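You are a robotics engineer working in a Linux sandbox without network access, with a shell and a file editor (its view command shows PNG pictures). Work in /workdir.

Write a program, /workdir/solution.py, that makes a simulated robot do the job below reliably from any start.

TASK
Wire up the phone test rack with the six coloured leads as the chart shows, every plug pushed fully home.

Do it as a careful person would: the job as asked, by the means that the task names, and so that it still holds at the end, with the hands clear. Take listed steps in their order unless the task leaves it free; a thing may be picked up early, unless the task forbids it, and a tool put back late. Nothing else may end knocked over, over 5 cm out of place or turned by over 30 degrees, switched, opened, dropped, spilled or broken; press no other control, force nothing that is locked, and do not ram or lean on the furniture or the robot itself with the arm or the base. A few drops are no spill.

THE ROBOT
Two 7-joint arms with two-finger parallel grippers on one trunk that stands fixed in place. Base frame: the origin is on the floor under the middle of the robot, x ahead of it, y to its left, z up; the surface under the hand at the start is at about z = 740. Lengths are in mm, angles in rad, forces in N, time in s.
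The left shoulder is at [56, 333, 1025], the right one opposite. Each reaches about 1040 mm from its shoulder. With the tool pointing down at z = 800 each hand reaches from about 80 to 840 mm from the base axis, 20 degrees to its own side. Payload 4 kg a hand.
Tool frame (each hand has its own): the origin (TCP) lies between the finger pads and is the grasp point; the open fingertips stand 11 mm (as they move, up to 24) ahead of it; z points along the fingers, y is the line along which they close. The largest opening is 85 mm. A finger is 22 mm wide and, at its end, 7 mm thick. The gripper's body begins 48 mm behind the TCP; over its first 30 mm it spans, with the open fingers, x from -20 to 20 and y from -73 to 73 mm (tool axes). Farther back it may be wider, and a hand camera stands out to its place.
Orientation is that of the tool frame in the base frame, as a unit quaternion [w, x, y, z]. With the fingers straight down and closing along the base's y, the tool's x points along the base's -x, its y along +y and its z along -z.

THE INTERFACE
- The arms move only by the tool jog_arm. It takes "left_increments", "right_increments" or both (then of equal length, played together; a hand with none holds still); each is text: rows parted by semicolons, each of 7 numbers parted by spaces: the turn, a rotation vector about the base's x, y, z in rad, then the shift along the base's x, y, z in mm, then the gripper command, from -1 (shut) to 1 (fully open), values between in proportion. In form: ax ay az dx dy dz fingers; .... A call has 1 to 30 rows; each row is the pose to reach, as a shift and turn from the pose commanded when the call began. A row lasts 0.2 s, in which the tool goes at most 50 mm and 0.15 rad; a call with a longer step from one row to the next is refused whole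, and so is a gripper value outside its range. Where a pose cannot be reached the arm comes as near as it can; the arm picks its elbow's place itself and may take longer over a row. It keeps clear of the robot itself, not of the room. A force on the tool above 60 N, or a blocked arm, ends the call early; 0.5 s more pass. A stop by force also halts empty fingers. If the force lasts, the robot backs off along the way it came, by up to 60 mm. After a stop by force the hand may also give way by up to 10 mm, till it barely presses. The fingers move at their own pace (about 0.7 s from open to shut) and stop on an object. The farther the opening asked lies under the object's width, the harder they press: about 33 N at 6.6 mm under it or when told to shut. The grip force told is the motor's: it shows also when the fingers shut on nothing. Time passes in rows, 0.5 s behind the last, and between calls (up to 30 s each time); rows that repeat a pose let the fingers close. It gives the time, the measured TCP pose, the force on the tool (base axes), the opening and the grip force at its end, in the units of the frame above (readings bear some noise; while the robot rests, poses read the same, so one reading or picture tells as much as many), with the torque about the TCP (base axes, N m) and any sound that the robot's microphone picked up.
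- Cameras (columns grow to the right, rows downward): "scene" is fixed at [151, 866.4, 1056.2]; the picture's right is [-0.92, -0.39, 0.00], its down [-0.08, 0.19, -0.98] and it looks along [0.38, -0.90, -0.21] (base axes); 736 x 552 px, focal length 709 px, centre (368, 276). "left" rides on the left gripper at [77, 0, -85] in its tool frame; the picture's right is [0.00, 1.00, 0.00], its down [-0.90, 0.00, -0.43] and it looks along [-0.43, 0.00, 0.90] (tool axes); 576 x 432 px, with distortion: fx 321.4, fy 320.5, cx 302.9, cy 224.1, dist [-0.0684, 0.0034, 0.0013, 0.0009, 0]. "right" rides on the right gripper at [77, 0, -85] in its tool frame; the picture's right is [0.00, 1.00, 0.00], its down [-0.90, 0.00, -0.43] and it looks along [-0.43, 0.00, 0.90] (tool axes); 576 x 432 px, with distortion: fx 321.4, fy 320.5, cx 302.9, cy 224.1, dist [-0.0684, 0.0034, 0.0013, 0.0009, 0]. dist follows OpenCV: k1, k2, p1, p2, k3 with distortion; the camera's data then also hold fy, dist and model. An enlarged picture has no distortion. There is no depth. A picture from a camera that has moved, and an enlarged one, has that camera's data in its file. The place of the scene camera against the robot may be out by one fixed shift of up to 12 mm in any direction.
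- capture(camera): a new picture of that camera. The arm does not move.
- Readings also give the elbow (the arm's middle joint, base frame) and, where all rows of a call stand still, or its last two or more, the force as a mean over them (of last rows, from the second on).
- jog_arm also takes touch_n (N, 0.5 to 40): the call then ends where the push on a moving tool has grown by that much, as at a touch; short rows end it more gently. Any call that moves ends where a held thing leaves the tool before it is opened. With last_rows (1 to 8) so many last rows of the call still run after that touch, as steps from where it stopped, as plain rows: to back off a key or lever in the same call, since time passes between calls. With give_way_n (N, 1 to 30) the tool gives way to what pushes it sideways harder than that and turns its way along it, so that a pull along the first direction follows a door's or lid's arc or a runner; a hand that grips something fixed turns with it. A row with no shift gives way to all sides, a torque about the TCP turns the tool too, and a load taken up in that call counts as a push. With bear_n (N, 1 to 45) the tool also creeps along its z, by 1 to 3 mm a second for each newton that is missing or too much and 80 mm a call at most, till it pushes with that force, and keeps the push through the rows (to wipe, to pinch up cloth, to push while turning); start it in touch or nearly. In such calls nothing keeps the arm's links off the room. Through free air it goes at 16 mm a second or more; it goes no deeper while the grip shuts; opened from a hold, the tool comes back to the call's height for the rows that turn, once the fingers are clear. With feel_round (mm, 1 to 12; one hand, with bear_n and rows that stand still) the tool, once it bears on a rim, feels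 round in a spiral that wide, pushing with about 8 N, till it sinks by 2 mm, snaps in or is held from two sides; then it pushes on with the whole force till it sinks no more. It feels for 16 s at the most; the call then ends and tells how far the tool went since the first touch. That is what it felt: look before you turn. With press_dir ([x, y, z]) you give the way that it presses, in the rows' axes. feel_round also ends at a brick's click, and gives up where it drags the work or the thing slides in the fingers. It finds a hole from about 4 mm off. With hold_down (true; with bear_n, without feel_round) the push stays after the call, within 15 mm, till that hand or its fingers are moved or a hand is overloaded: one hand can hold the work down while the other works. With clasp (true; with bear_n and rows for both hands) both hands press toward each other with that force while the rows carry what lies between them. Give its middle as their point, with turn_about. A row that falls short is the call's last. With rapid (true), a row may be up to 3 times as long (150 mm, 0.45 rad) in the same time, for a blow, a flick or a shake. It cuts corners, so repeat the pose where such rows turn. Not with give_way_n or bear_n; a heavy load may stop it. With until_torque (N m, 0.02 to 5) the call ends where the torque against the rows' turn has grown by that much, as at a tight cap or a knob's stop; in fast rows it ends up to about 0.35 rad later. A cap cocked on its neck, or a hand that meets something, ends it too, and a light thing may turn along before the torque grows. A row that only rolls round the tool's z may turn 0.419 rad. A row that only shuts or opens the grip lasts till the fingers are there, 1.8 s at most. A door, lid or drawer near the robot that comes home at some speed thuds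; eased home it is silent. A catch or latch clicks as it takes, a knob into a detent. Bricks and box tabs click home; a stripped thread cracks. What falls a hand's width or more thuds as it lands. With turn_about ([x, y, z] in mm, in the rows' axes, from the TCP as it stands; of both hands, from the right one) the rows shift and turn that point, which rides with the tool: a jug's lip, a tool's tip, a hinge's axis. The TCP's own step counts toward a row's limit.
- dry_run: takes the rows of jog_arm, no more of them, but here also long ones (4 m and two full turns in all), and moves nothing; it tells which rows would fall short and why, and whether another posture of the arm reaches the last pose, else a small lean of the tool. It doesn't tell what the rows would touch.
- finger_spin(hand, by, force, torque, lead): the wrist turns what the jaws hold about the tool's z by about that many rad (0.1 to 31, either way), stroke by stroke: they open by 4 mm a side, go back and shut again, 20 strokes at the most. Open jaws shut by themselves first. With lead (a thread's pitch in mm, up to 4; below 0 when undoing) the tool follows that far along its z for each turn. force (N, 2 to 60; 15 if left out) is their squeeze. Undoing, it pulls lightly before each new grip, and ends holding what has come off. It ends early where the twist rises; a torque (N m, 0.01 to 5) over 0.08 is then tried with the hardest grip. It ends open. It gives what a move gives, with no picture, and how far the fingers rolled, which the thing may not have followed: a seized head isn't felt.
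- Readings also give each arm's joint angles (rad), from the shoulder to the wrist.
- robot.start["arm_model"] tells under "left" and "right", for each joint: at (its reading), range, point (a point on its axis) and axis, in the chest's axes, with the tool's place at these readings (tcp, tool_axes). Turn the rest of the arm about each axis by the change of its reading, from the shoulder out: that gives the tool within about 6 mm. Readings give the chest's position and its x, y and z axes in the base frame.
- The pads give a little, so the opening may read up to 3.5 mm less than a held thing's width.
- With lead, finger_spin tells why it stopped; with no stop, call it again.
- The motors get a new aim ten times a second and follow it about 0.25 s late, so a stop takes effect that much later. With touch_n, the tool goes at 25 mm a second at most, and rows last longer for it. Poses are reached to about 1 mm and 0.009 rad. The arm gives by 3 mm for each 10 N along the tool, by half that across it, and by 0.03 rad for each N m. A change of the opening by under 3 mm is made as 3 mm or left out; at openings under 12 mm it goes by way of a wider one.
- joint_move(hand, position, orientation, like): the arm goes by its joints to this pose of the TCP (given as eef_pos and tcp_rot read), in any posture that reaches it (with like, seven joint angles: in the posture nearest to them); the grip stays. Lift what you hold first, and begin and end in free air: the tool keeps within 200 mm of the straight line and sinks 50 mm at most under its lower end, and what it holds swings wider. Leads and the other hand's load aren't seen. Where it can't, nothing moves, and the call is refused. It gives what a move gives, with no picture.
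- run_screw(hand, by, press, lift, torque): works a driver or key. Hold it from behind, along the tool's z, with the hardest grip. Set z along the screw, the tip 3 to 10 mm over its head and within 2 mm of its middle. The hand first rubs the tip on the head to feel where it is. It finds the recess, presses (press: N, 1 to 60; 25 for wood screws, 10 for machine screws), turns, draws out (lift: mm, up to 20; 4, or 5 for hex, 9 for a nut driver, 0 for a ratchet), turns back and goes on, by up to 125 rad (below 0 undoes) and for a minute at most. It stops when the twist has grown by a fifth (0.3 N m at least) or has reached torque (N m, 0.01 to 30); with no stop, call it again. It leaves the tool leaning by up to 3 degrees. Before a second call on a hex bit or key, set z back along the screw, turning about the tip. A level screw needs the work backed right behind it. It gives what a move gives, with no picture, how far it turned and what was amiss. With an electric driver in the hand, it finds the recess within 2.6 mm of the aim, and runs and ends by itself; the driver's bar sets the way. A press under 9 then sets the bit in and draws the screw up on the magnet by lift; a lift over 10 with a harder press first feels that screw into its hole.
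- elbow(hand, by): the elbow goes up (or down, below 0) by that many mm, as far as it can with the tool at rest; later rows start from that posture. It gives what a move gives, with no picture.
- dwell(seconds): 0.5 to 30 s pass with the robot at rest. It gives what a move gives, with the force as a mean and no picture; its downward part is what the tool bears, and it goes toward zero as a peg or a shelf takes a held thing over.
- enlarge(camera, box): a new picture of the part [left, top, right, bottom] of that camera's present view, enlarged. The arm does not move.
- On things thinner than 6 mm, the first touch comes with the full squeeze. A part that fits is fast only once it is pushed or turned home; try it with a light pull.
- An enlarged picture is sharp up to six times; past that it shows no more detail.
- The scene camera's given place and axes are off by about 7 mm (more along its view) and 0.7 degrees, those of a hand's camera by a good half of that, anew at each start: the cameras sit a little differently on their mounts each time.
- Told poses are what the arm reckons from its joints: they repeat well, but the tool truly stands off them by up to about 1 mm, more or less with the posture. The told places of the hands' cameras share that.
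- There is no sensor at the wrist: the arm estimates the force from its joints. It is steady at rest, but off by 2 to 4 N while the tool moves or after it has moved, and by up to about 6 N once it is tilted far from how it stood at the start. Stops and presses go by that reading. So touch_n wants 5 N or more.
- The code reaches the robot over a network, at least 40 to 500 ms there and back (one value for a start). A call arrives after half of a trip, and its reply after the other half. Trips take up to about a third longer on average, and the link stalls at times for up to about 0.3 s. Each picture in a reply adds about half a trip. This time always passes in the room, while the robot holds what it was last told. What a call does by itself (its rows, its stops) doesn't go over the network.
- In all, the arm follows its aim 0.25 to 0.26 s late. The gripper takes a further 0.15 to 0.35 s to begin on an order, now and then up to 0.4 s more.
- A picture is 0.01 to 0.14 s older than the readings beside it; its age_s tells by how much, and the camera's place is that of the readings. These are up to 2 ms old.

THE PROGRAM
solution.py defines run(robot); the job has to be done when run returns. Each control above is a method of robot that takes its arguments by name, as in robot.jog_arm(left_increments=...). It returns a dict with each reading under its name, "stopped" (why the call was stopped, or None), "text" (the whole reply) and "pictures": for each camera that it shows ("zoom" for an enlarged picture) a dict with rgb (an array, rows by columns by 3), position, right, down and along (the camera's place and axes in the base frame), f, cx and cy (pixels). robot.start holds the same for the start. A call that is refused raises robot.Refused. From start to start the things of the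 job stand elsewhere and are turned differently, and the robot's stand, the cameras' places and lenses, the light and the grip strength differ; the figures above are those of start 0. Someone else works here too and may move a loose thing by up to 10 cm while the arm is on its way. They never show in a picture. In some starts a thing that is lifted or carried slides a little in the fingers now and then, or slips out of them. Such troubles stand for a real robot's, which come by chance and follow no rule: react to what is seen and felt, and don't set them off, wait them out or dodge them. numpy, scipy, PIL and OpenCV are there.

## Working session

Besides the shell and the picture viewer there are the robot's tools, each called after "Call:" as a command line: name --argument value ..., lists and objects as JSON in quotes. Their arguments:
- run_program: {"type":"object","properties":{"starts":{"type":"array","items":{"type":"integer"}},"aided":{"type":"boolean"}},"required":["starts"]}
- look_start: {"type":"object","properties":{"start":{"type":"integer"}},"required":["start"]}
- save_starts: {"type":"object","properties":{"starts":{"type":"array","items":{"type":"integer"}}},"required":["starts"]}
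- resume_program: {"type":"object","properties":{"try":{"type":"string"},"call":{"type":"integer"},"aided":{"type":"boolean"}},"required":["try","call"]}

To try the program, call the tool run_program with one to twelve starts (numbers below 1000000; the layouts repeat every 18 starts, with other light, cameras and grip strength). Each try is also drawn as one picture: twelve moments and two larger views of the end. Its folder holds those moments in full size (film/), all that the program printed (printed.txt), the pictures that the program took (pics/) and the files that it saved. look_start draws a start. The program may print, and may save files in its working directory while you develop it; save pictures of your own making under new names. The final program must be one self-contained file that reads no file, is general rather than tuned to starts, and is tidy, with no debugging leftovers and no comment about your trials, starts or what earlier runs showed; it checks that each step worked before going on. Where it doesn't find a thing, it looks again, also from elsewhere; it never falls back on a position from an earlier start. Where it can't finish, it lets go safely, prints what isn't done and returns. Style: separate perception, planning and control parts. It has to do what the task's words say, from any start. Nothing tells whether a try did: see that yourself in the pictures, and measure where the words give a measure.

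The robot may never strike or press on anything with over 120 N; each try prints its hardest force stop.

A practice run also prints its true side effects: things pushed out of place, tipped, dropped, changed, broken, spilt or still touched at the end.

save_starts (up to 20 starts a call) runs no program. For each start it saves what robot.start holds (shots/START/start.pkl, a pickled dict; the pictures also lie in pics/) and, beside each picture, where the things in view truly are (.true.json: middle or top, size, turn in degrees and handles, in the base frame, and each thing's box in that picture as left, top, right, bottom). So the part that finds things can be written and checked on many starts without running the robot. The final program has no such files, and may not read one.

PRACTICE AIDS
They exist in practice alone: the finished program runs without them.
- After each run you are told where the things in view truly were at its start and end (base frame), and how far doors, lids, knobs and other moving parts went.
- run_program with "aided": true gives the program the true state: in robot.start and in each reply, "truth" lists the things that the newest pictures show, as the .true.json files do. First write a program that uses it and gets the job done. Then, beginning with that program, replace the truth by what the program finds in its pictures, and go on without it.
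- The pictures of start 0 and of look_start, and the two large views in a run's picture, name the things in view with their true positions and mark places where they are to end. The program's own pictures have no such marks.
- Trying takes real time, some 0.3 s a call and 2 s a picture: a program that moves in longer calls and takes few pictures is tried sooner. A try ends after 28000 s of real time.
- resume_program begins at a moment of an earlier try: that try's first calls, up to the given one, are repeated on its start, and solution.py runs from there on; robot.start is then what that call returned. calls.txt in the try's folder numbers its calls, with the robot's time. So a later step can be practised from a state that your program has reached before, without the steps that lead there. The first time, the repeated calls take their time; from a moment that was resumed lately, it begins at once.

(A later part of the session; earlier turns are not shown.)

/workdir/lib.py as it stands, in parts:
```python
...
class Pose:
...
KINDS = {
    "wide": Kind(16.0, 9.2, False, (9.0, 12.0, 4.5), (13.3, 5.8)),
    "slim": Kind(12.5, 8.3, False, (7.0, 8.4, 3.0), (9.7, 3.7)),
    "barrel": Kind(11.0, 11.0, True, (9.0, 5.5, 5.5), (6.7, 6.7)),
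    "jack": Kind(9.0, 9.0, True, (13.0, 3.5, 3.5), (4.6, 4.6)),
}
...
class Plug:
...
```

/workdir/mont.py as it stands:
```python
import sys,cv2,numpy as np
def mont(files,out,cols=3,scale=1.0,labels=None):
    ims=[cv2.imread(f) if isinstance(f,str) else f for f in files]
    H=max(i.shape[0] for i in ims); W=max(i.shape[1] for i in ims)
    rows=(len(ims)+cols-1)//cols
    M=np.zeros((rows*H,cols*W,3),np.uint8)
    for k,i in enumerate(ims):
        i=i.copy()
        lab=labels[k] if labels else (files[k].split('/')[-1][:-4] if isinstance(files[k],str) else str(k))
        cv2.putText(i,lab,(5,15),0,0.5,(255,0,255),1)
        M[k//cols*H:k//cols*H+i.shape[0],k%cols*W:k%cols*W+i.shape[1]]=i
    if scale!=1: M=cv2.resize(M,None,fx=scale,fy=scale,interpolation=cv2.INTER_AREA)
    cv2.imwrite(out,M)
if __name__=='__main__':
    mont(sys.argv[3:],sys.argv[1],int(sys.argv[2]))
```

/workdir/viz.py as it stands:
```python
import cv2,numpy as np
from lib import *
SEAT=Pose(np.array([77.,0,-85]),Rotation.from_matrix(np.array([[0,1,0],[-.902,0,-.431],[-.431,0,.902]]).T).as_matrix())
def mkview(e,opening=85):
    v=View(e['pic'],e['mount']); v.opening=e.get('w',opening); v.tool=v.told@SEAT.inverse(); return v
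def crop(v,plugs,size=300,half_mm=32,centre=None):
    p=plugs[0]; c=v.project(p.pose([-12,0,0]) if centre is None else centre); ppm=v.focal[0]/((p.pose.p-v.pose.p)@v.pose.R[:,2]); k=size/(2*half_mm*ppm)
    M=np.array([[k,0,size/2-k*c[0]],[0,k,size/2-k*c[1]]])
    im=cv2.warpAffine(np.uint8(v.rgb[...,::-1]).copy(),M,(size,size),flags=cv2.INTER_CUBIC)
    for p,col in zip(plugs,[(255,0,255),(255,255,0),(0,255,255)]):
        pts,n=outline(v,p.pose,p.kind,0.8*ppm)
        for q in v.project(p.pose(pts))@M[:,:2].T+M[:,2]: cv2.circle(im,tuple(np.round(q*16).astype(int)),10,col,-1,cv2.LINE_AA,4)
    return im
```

```bash
cd /workdir && cat runs/010_start0/dbg.txt | cut -c1-230
```

```text
right True (10, np.float64(0.047936717990213255)) [573.65  87.3  785.47]
green speaker 0.99 [ -91.03 -295.91  -40.58] rpy [ 0.25 -0.11  8.14] [-0.06  0.69 -0.53  1.41  0.24  1.35  2.65] [-248.95 -438.3   565.73]
 near 1.0 [-0.26  0.05 -0.05] rpy [ 0.03 -0.04  0.29]
 down None [-0.75  0.1   0.12] [ 0.1  0.2 -2.2]
 grip 8.9 33.1 [-0.35 -0.    0.52]
 held 0.52 [ 0.66 -0.04  0.27] rpy [-0.03  0.42 -0.07] 8.9
 socket [ 0.   -0.53  0.11]
 before [-16.36   0.07   0.34] rpy [ 0.01 -0.38 -0.19] [ 0.1 -1.  -2. ]
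 touch stopped in row 9 (right hand): the force on the tool changed by as much as was asked; the commanded pose now lies on the row's line, as far along as the tool got [-4.79 -0.08 -0.98] rpy [-0.01  0.2  -0.07] [-1.2 -0.9 -2.1] 
 push 30 stopped in row 5 (right hand): it sank and bears again, or is held from two sides; the commanded pose is now the measured one [ 1.93 -0.02 -4.32] rpy [-0.29 10.8   0.44] [ 0.9 -1.3 -1.8] snap 46.7 [('the right tool went s
 open [ 2.23  0.08 -4.82] rpy [-0.29 10.8   0.44] [ 1.3  0.  -1.2]
 home 0.86 [ 0.34 -0.05 -0.07] rpy [0.03 0.1  0.63]
green jig audio 0.99 [ -96.42 -234.61  -40.58] rpy [-0.2   0.08 39.94] [-0.12  0.72 -0.63  1.41  0.3   1.37  2.62] [-242.65 -456.4   558.43]
 near 1.0 [0.12 0.48 0.02] rpy [ 0.   -0.37  0.53]
 down None [-0.27 -0.29 -0.08] [ 1.1 -1.6 -1.1]
 grip 8.9 32.7 [-0.17 -0.39 -0.08]
 held 0.55 [ 0.05  0.3  -0.2 ] rpy [-0.    0.25 -0.1 ] 8.9
 socket [ 0.   -0.1   0.38]
 before [-16.71   0.01   0.59] rpy [-0.05 -0.18  0.19] [-0.4 -1.7 -1.4]
 touch stopped in row 9 (right hand): the force on the tool changed by as much as was asked; the commanded pose now lies on the row's line, as far along as the tool got [-4.31  0.15 -0.4 ] rpy [0.31 0.07 0.12] [ 0.1 -1.3 -1.4] Non
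 push 30 stopped in row 5 (right hand): it sank and bears again, or is held from two sides; the commanded pose is now the measured one [ 1.53 -0.25 -4.57] rpy [-1.91 10.65 -0.27] [-0.7 -1.1 -2.6] snap 80.7 [('the right tool went s
 open [ 2.13  0.25 -4.97] rpy [-1.91 10.65 -0.27] [ 0.7 -1.8 -2.1]
 home 0.83 [-0.66 -0.01 -0.23] rpy [ 0.15  0.35 -0.06]
yellow jig USB 0.95 [ -67.3  -176.46  -40.9 ] rpy [0.07 0.07 0.43] [ 0.11  0.83 -0.7   1.23  0.34  1.44  2.38] [-207.65 -391.2   527.43]
 near 1.0 [ 0.23 -0.09 -0.1 ] rpy [-0.12  0.64  0.12]
 down None [-0.1  -0.05 -0.45] [ 0.8 -1.1 -1.3]
 grip 12.5 33.0 [-0.    0.05 -0.35]
 held 0.77 [ 0.94  0.23 -0.49] rpy [-0.18  0.1   0.83] 12.5
 socket [ 0.   -0.3   0.15]
 before [-10.83  -0.37   0.19] rpy [-0.39  0.15 -0.06] [ 0.4 -0.8 -1.2]
 touch stopped in row 6 (right hand): the force on the tool changed by as much as was asked; the commanded pose now lies on the row's line, as far along as the tool got [-3.73  0.95 -0.31] rpy [0.29 0.14 0.04] [-1.1 -1.2 -1.2] Non
 push 30 stopped in row 5 (right hand): it sank and bears again, or is held from two sides; the commanded pose is now the measured one [-0.78  0.6   0.46] rpy [-0.32  9.84  1.64] [-1.   0.  -3.1] None 113.6 [('the right tool went 
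 push 45 None [ 3.    0.83 -2.42] rpy [-0.74 12.83  1.74] [-36.4  -4.4   7.8] snap 115.2 []
 open [ 4.21  6.28 -3.16] rpy [-0.72 12.59  1.18] [-33.    2.1   4.6]
 home 0.94 [ 0.19  0.55 -0.5 ] rpy [0.09 1.64 0.8 ]
yellow meter out 0.92 [ -67.91 -120.63  -40.47] rpy [ 0.43  0.12 24.96] [ 0.08  0.83 -0.73  1.24  0.36  1.44  2.38] [-206.45 -398.2   526.53]
 near 0.98 [0.5  0.12 0.01] rpy [-0.42  0.4   0.1 ]
 down None [0.63 0.93 0.44] [ 0.3 -0.7 -1.3]
 grip 15.8 32.9 [0.53 1.03 0.54]
 held 0.79 [ 1.33  0.56 -0.72] rpy [-0.16 -0.72  0.56] 15.8
 socket [ 0.    0.06 -0.04]
 before [-12.76  -0.27   0.33] rpy [-0.05  0.02  0.27] [ 1.  -1.5 -1.5]
 touch stopped in row 7 (right hand): the force on the tool changed by as much as was asked; the commanded pose now lies on the row's line, as far along as the tool got [-4.51  0.55 -0.71] rpy [-0.1   0.14 -0.2 ] [ 0.6  0.1 -1.1] 
 push 30 stopped in row 5 (right hand): it sank and bears again, or is held from two sides; the commanded pose is now the measured one [ 1.59  0.19 -2.57] rpy [-0.48  9.47  0.75] [ 0.1 -1.7 -0.8] snap 149.1 [('the right tool went 
 open [ 1.54  0.13 -2.51] rpy [-0.59  9.59  0.72] [ 0.1 -0.8  0. ]
 home 0.98 [ 0.67 -0.09 -0.43] rpy [-0.34  2.21  0.11]
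white meter in 0.92 [-74.57 -73.51 -40.97] rpy [-1.71  0.02 14.82] [ 0.34  0.96 -0.72  0.94  0.39  1.56  2.24] [-188.75 -308.2   483.33]
 near 0.99 [ 0.4  -0.05  0.17] rpy [ 0.54  0.31 -0.17]
 down None [-0.56 -0.45 -0.05] [ 1.1 -1.5 -1.2]
 grip 12.5 33.3 [-0.56 -0.45  0.05]
 held 0.64 [ 0.79  0.37 -1.07] rpy [-0.35  1.54  0.37] 12.5
 socket [ 0.   -0.06 -0.07]
 before [-10.98   0.23   1.24] rpy [ 0.17 -0.22  0.04] [ 0.2  0.1 -1.1]
 touch stopped in row 7 (right hand): the force on the tool changed by as much as was asked; the commanded pose now lies on the row's line, as far along as the tool got [-3.53  0.39  0.49] rpy [0.06 0.14 0.02] [ 0.3 -1.4 -0.4] Non
 push 30 stopped in row 5 (right hand): it sank and bears again, or is held from two sides; the commanded pose is now the measured one [ 1.78  0.62 -1.31] rpy [-1.92  9.84  0.14] [-0.4 -0.8 -1.6] snap 185.8 [('the right tool went 
 open [ 2.53  0.29 -1.75] rpy [-1.91  9.96  0.02] [ 0.7 -1.8 -1.4]
 home 0.92 [-0.14  0.19 -0.2 ] rpy [-0.53  1.22  0.78]
white hub 3 0.8 [-87.4  -18.88 -40.45] rpy [ 1.65  0.   30.11] [ 0.31  0.95 -0.73  0.99  0.38  1.54  2.25] [-188.65 -321.2   488.53]
 near 1.0 [-2.67  0.26  0.19] rpy [-1.19  0.19  0.06]
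 down None [ 0.   -0.28 -0.06] [ 0.9 -0.3 -0.5]
 grip 15.8 33.5 [ 0.   -0.58 -0.16]
 held 0.54 [ 1.03  0.26 -0.42] rpy [-0.61 -0.08  0.44] 15.8
 socket [ 0.   -0.01 -0.01]
 before [-13.05   0.02   0.26] rpy [-0.31  0.02 -0.1 ] [ 0.5 -1.8 -0.9]
 touch stopped in row 8 (right hand): the force on the tool changed by as much as was asked; the commanded pose now lies on the row's line, as far along as the tool got [-5.75  0.75 -0.44] rpy [-0.23  0.02  0.14] [-0.7 -0.1 -0.2] 
 push 30 stopped in row 5 (right hand): it sank and bears again, or is held from two sides; the commanded pose is now the measured one [ 0.69  0.66 -0.69] rpy [-0.73  5.46  0.75] [ 0.5  0.3 -1.4] snap 215.0 [('the right tool went 
 open [ 0.69  0.56 -0.69] rpy [-0.73  5.46  0.75] [ 0.8  0.  -0.2]
 home 0.88 [ 0.66  0.1  -0.24] rpy [-0.04  2.02  0.15]
left True (8, np.float64(0.25533768126994355)) [573.66  86.95 784.93]
red hub 2 0.97 [-86.62  15.63 -40.5 ] rpy [-0.79 -0.06  4.27] [-0.15  0.99 -1.22  1.31  0.72  1.57  2.15] [-168.66  304.05  474.07]
 near 0.99 [0.09 0.45 0.19] rpy [0.18 0.17 0.01]
 down None [-0.59 -0.83 -0.23] [-1.1 -0.3 -0.8]
 grip 15.8 32.9 [-0.49 -0.63 -0.33]
 held 0.79 [ 0.86  0.15 -0.46] rpy [-0.39 -0.99  0.49] 15.8
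 socket [0.   0.04 0.29]
 before [-13.23   0.05   0.32] rpy [-0.11  0.33 -0.2 ] [ 0.8  0.1 -0.8]
 touch stopped in row 8 (left hand): the force on the tool changed by as much as was asked; the commanded pose now lies on the row's line, as far along as the tool got [-6.83  0.16 -0.78] rpy [0.29 0.32 0.2 ] [-0.3  0.1 -2.1] None
 push 30 stopped in row 5 (left hand): it sank and bears again, or is held from two sides; the commanded pose is now the measured one [-2.99  0.67 -0.17] rpy [-0.14  9.89  0.85] [-1.7  0.7 -2.4] None 256.8 [('the left tool went si
 push 45 None [ 4.14  0.47 -2.51] rpy [ 0.61 12.41  0.58] [-32.1   7.4   5.6] snap 258.4 []
 open [ 4.28 -0.01 -2.35] rpy [ 0.37 12.52  0.63] [-3.4 -0.8 -0.8]
 home 0.99 [-0.36  0.05 -0.38] rpy [-0.08  1.96  0.46]
red red phone 0.93 [-88.87  72.23 -40.99] rpy [ 1.61  0.07 22.07] [-0.08  0.99 -1.17  1.26  0.68  1.56  2.15] [-166.66  281.05  474.97]
 near 0.99 [0.22 0.91 0.05] rpy [-0.72  0.28 -0.18]
 down None [-0.1   0.05 -0.72] [1.5 0.6 0.4]
 grip 12.9 33.2 [-0.1  -0.05 -0.52]
 held 0.78 [ 1.23  0.33 -0.52] rpy [-0.31 -0.71  0.51] 12.5
 socket [ 0.   -0.03 -0.01]
 before [-11.01  -0.53   0.56] rpy [-0.09 -0.03 -0.3 ] [ 0.   0.3 -1.6]
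 touch stopped in row 7 (left hand): the force on the tool changed by as much as was asked; the commanded pose now lies on the row's line, as far along as the tool got [-4.35  0.01 -0.47] rpy [ 0.12  0.31 -0.16] [-1.8 -0.3 -1.4] N
 push 30 stopped in row 5 (left hand): it sank and bears again, or is held from two sides; the commanded pose is now the measured one [ 0.8   0.48 -0.46] rpy [0.19 5.61 0.57] [-1.3  0.6  0.7] snap 290.9 [('the left tool went since
 open [ 1.3   0.58 -1.16] rpy [0.19 5.61 0.57] [ 0.8  0.1 -0.6]
 home 0.9 [ 0.61  0.06 -0.28] rpy [-0.01  1.68 -0.1 ]
blue hub 1 0.9 [-43.06 124.56 -40.59] rpy [-1.94  0.14 14.48] [-0.37  0.89 -1.11  1.43  0.62  1.49  2.39] [-216.66  368.95  510.17]
 near 0.97 [-0.19  1.06  0.15] rpy [0.95 0.04 0.28]
 down None [-0.19  0.18 -0.03] [0.9 0.5 0. ]
 grip 15.8 33.3 [-0.19 -0.02 -0.13]
 held 0.78 [ 1.12  0.06 -0.11] rpy [-0.44 -0.65  0.7 ] 15.8
 socket [0.   0.01 0.13]
 before [-12.29  -0.56   0.09] rpy [-0.04  0.09 -0.33] [-0.8  0.4 -1.4]
 touch stopped in row 6 (left hand): the force on the tool changed by as much as was asked; the commanded pose now lies on the row's line, as far along as the tool got [-7.67 -1.03 -1.08] rpy [-0.01  0.54 -0.56] [-1.   0.3 -1. ] N
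 push 30 stopped in row 5 (left hand): it sank and bears again, or is held from two sides; the commanded pose is now the measured one [ 0.44  0.84 -1.66] rpy [-0.95  9.76 -0.17] [ 0.2  0.  -1.4] snap 318.0 [('the left tool went si
 open [ 0.44  0.84 -1.76] rpy [-0.95  9.76 -0.17] [0.9 0.4 0.2]
 home 0.99 [-0.61  0.02 -0.29] rpy [-0.3   1.89 -0.72]
blue blue phone 0.92 [-56.85 176.12 -40.91] rpy [-0.35  0.18 25.78] [-0.31  0.89 -1.08  1.4   0.6   1.49  2.37] [-209.76  350.05  510.17]
 near 0.98 [0.14 0.88 0.04] rpy [ 0.    0.27 -0.3 ]
 down None [-1.35 -0.02 -0.72] [ 1.3 -0.3  0.2]
 grip 12.5 32.5 [-1.25 -0.02 -0.62]
 held 0.78 [ 0.96  0.42 -0.81] rpy [-0.69 -0.45  0.55] 12.5
 socket [ 0.    0.13 -0.15]
 before [-10.24   0.22  -0.31] rpy [-0.09  0.2   0.12] [-0.6 -0.1 -0.7]
 touch stopped in row 6 (left hand): the force on the tool changed by as much as was asked; the commanded pose now lies on the row's line, as far along as the tool got [-4.28  0.23 -0.45] rpy [ 0.22  0.32 -0.42] [-0.3  0.3 -0.6] N
 push 30 None [-3.23 -0.04  1.06] rpy [-0.83  2.06  2.31] [-7.2 11.7  1. ] None 356.1 [('the left tool went since the first touch', [1.9, -0.9, 2.2])]
 push 45 None [ 2.19  0.4  -0.87] rpy [1.03 4.32 1.84] [-35.2   7.4  11.8] snap 357.7 []
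 open [ 5.3  -4.86 -5.91] rpy [0.02 4.12 1.42] [-32.9   6.    0.5]
 home 0.77 [-0.21 -0.16 -0.25] rpy [-0.39  0.76  1.72]
black hub 12 V 0.99 [-27.25 265.45 -39.58] rpy [0.3  0.09 9.44] [-0.59  0.83 -1.02  1.47  0.6   1.47  2.65] [-264.66  421.15  529.17]
 near 0.98 [ 0.13  0.78 -0.25] rpy [-0.12  0.07 -0.21]
 down None [-0.5  -1.26 -0.63] [ 0.4  0.9 -0.1]
 grip 10.9 32.9 [ 0.2  -1.26  0.17]
 held 0.17 [-0.1  -1.25  0.03] rpy [0.01 1.57 0.35] 10.9
 socket [0.   0.08 0.4 ]
 before [-13.01  -0.16   0.11] rpy [-0.12  0.23  0.26] [-0.7 -0.2 -1.4]
 touch stopped in row 7 (left hand): the force on the tool changed by as much as was asked; the commanded pose now lies on the row's line, as far along as the tool got [-4.37 -0.87 -0.06] rpy [ 0.16  0.12 -0.04] [-0.3 -0.9 -0.8] N
 push 30 stopped in row 5 (left hand): it sank and bears again, or is held from two sides; the commanded pose is now the measured one [ 0.26 -0.4  -0.45] rpy [ 1.51  2.8  -2.1 ] [-0.4 -0.2 -1.1] snap 391.0 [('the left tool went si
 open [-0.04 -0.3  -0.65] rpy [ 1.51  2.8  -2.1 ] [-2.3  0.  -1.2]
 home 0.43 [-0.06  0.01 -0.01] rpy [-0.01  0.06 -2.59]
black supply 1.0 [-40.02 309.88 -39.68] rpy [-0.4   0.14 46.12] [-0.57  0.81 -0.99  1.46  0.58  1.46  2.67] [-263.66  413.05  532.17]
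 near 0.9 [ 0.54  1.39 -0.11] rpy [-0.18 -0.15 -0.26]
 down None [ 0.23 -0.17 -0.03] [-0.3  0.4 -1.1]
 grip 10.9 33.1 [ 0.13 -0.17  0.07]
 held 0.57 [ 0.17  0.3  -0.22] rpy [ 0.07 -0.71  0.77] 10.9
 socket [0.   0.03 0.15]
 before [-12.24   0.17   0.56] rpy [ 0.01 -0.08 -0.33] [-0.2  0.1  0.9]
 touch stopped in row 7 (left hand): the force on the tool changed by as much as was asked; the commanded pose now lies on the row's line, as far along as the tool got [-5.08  0.42 -0.47] rpy [ 0.12  0.28 -0.31] [ 1.3 -0.3 -0.7] N
 push 30 stopped in row 5 (left hand): it sank and bears again, or is held from two sides; the commanded pose is now the measured one [ 1.35  0.53 -1.43] rpy [-0.96  6.3   1.65] [ 0.1  0.  -1.4] snap 429.3 [('the left tool went si
 open [ 1.35  0.56 -1.43] rpy [-0.97  6.3   1.77] [-0.2  0.  -0.1]
 home 0.77 [-0.06  0.06 -0.05] rpy [0.06 0.26 0.61]
```

View /workdir/runs/010_start0/film.png

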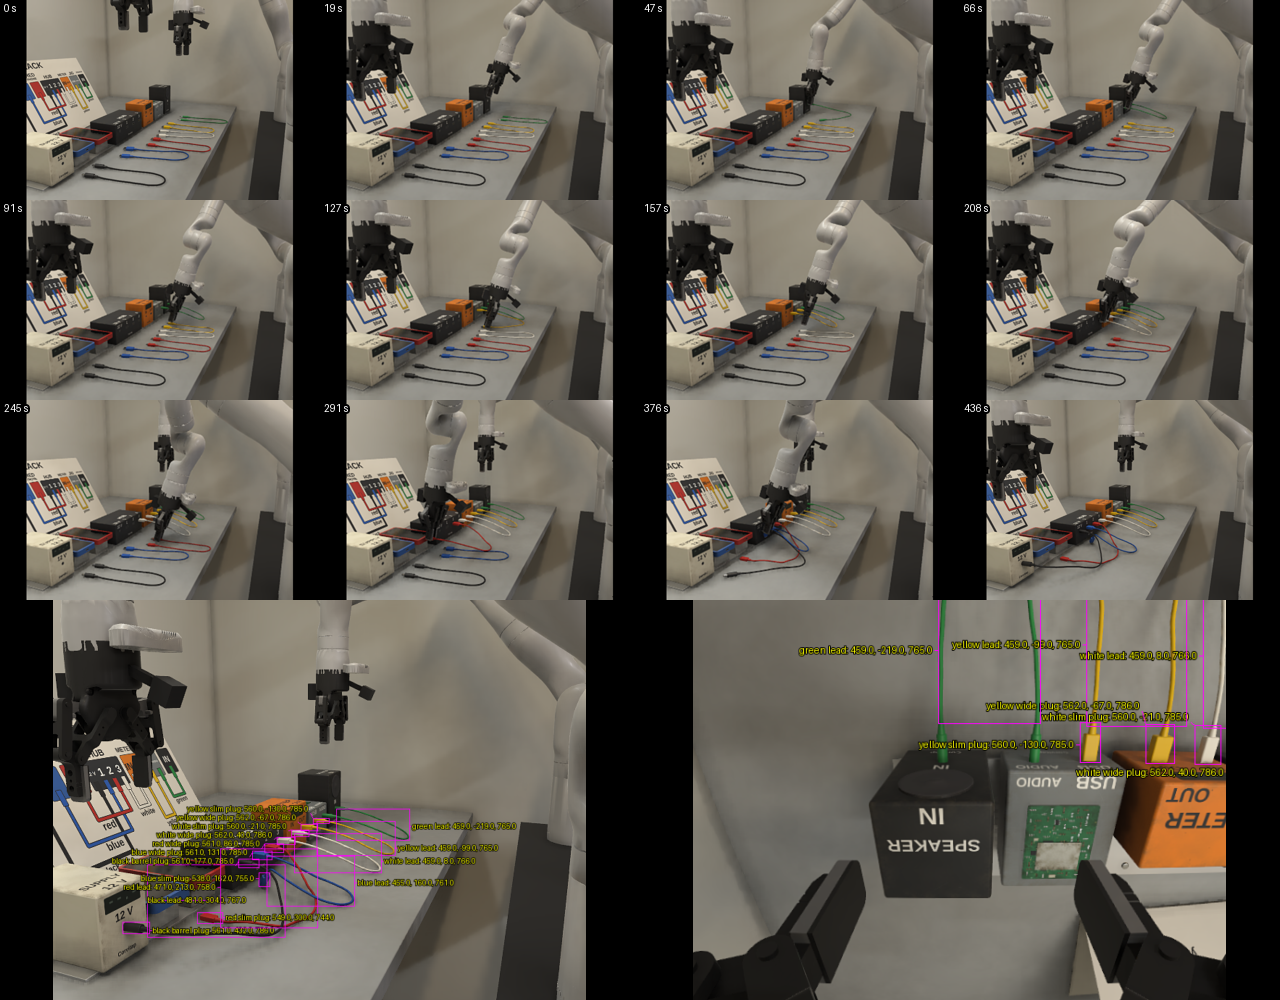

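```bash
cd /workdir && cat > show.py <<'E'
import pickle,sys
from viz import *
from mont import mont
d,kinds=sys.argv[1],sys.argv[2].split(','); sl=slice(*[int(x) if x else None for x in sys.argv[3].split(':')]) if len(sys.argv)>3 else slice(None)
log=pickle.load(open(f'runs/{d}/log.pkl','rb')); ims=[];labs=[]
for i,e in [(i,e) for i,e in enumerate(log) if e['kind'] in kinds][sl]:
    v=mkview(e)
    if e.get('plug'):
        c,k,p,R,m=e['plug']; ims.append(crop(v,[Plug(c,KINDS[k],Pose(p,R))],320,26)); labs.append(f"{i} {e['kind']} {m:.2f}")
    else: ims.append(cv2.resize(np.uint8(v.rgb[...,::-1]),(432,324),interpolation=cv2.INTER_AREA)); labs.append(f"{i} {e['kind']}")
mont(ims,'v/a.png',4 if max(i.shape[1] for i in ims)>320 else 6,1,labs)
E
python show.py 010_start0 survey 6:
```

```text
(no output)
```

View /workdir/v/a.png

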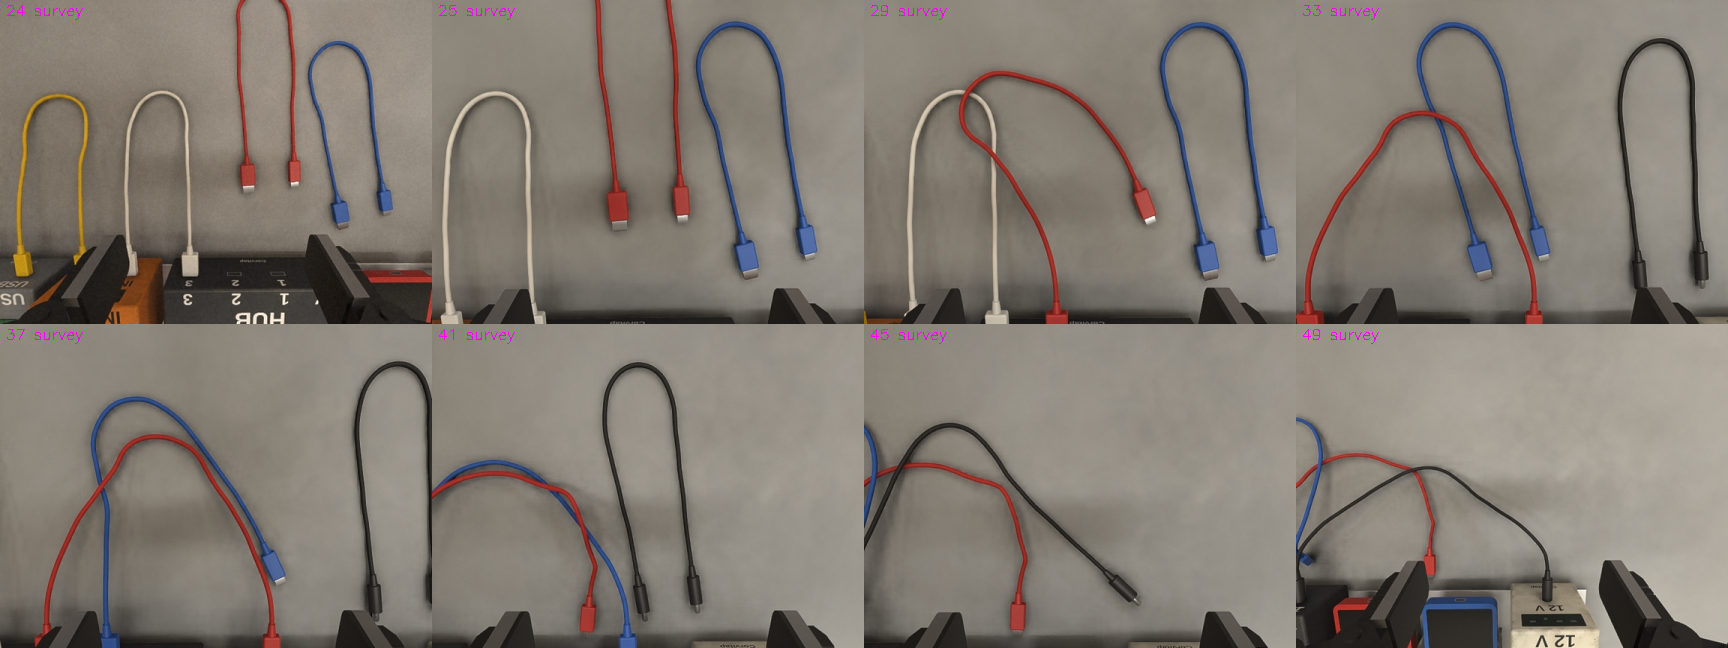

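```bash
cd /workdir && python show.py 010_start0 held,home
```

```text
(no output)
```

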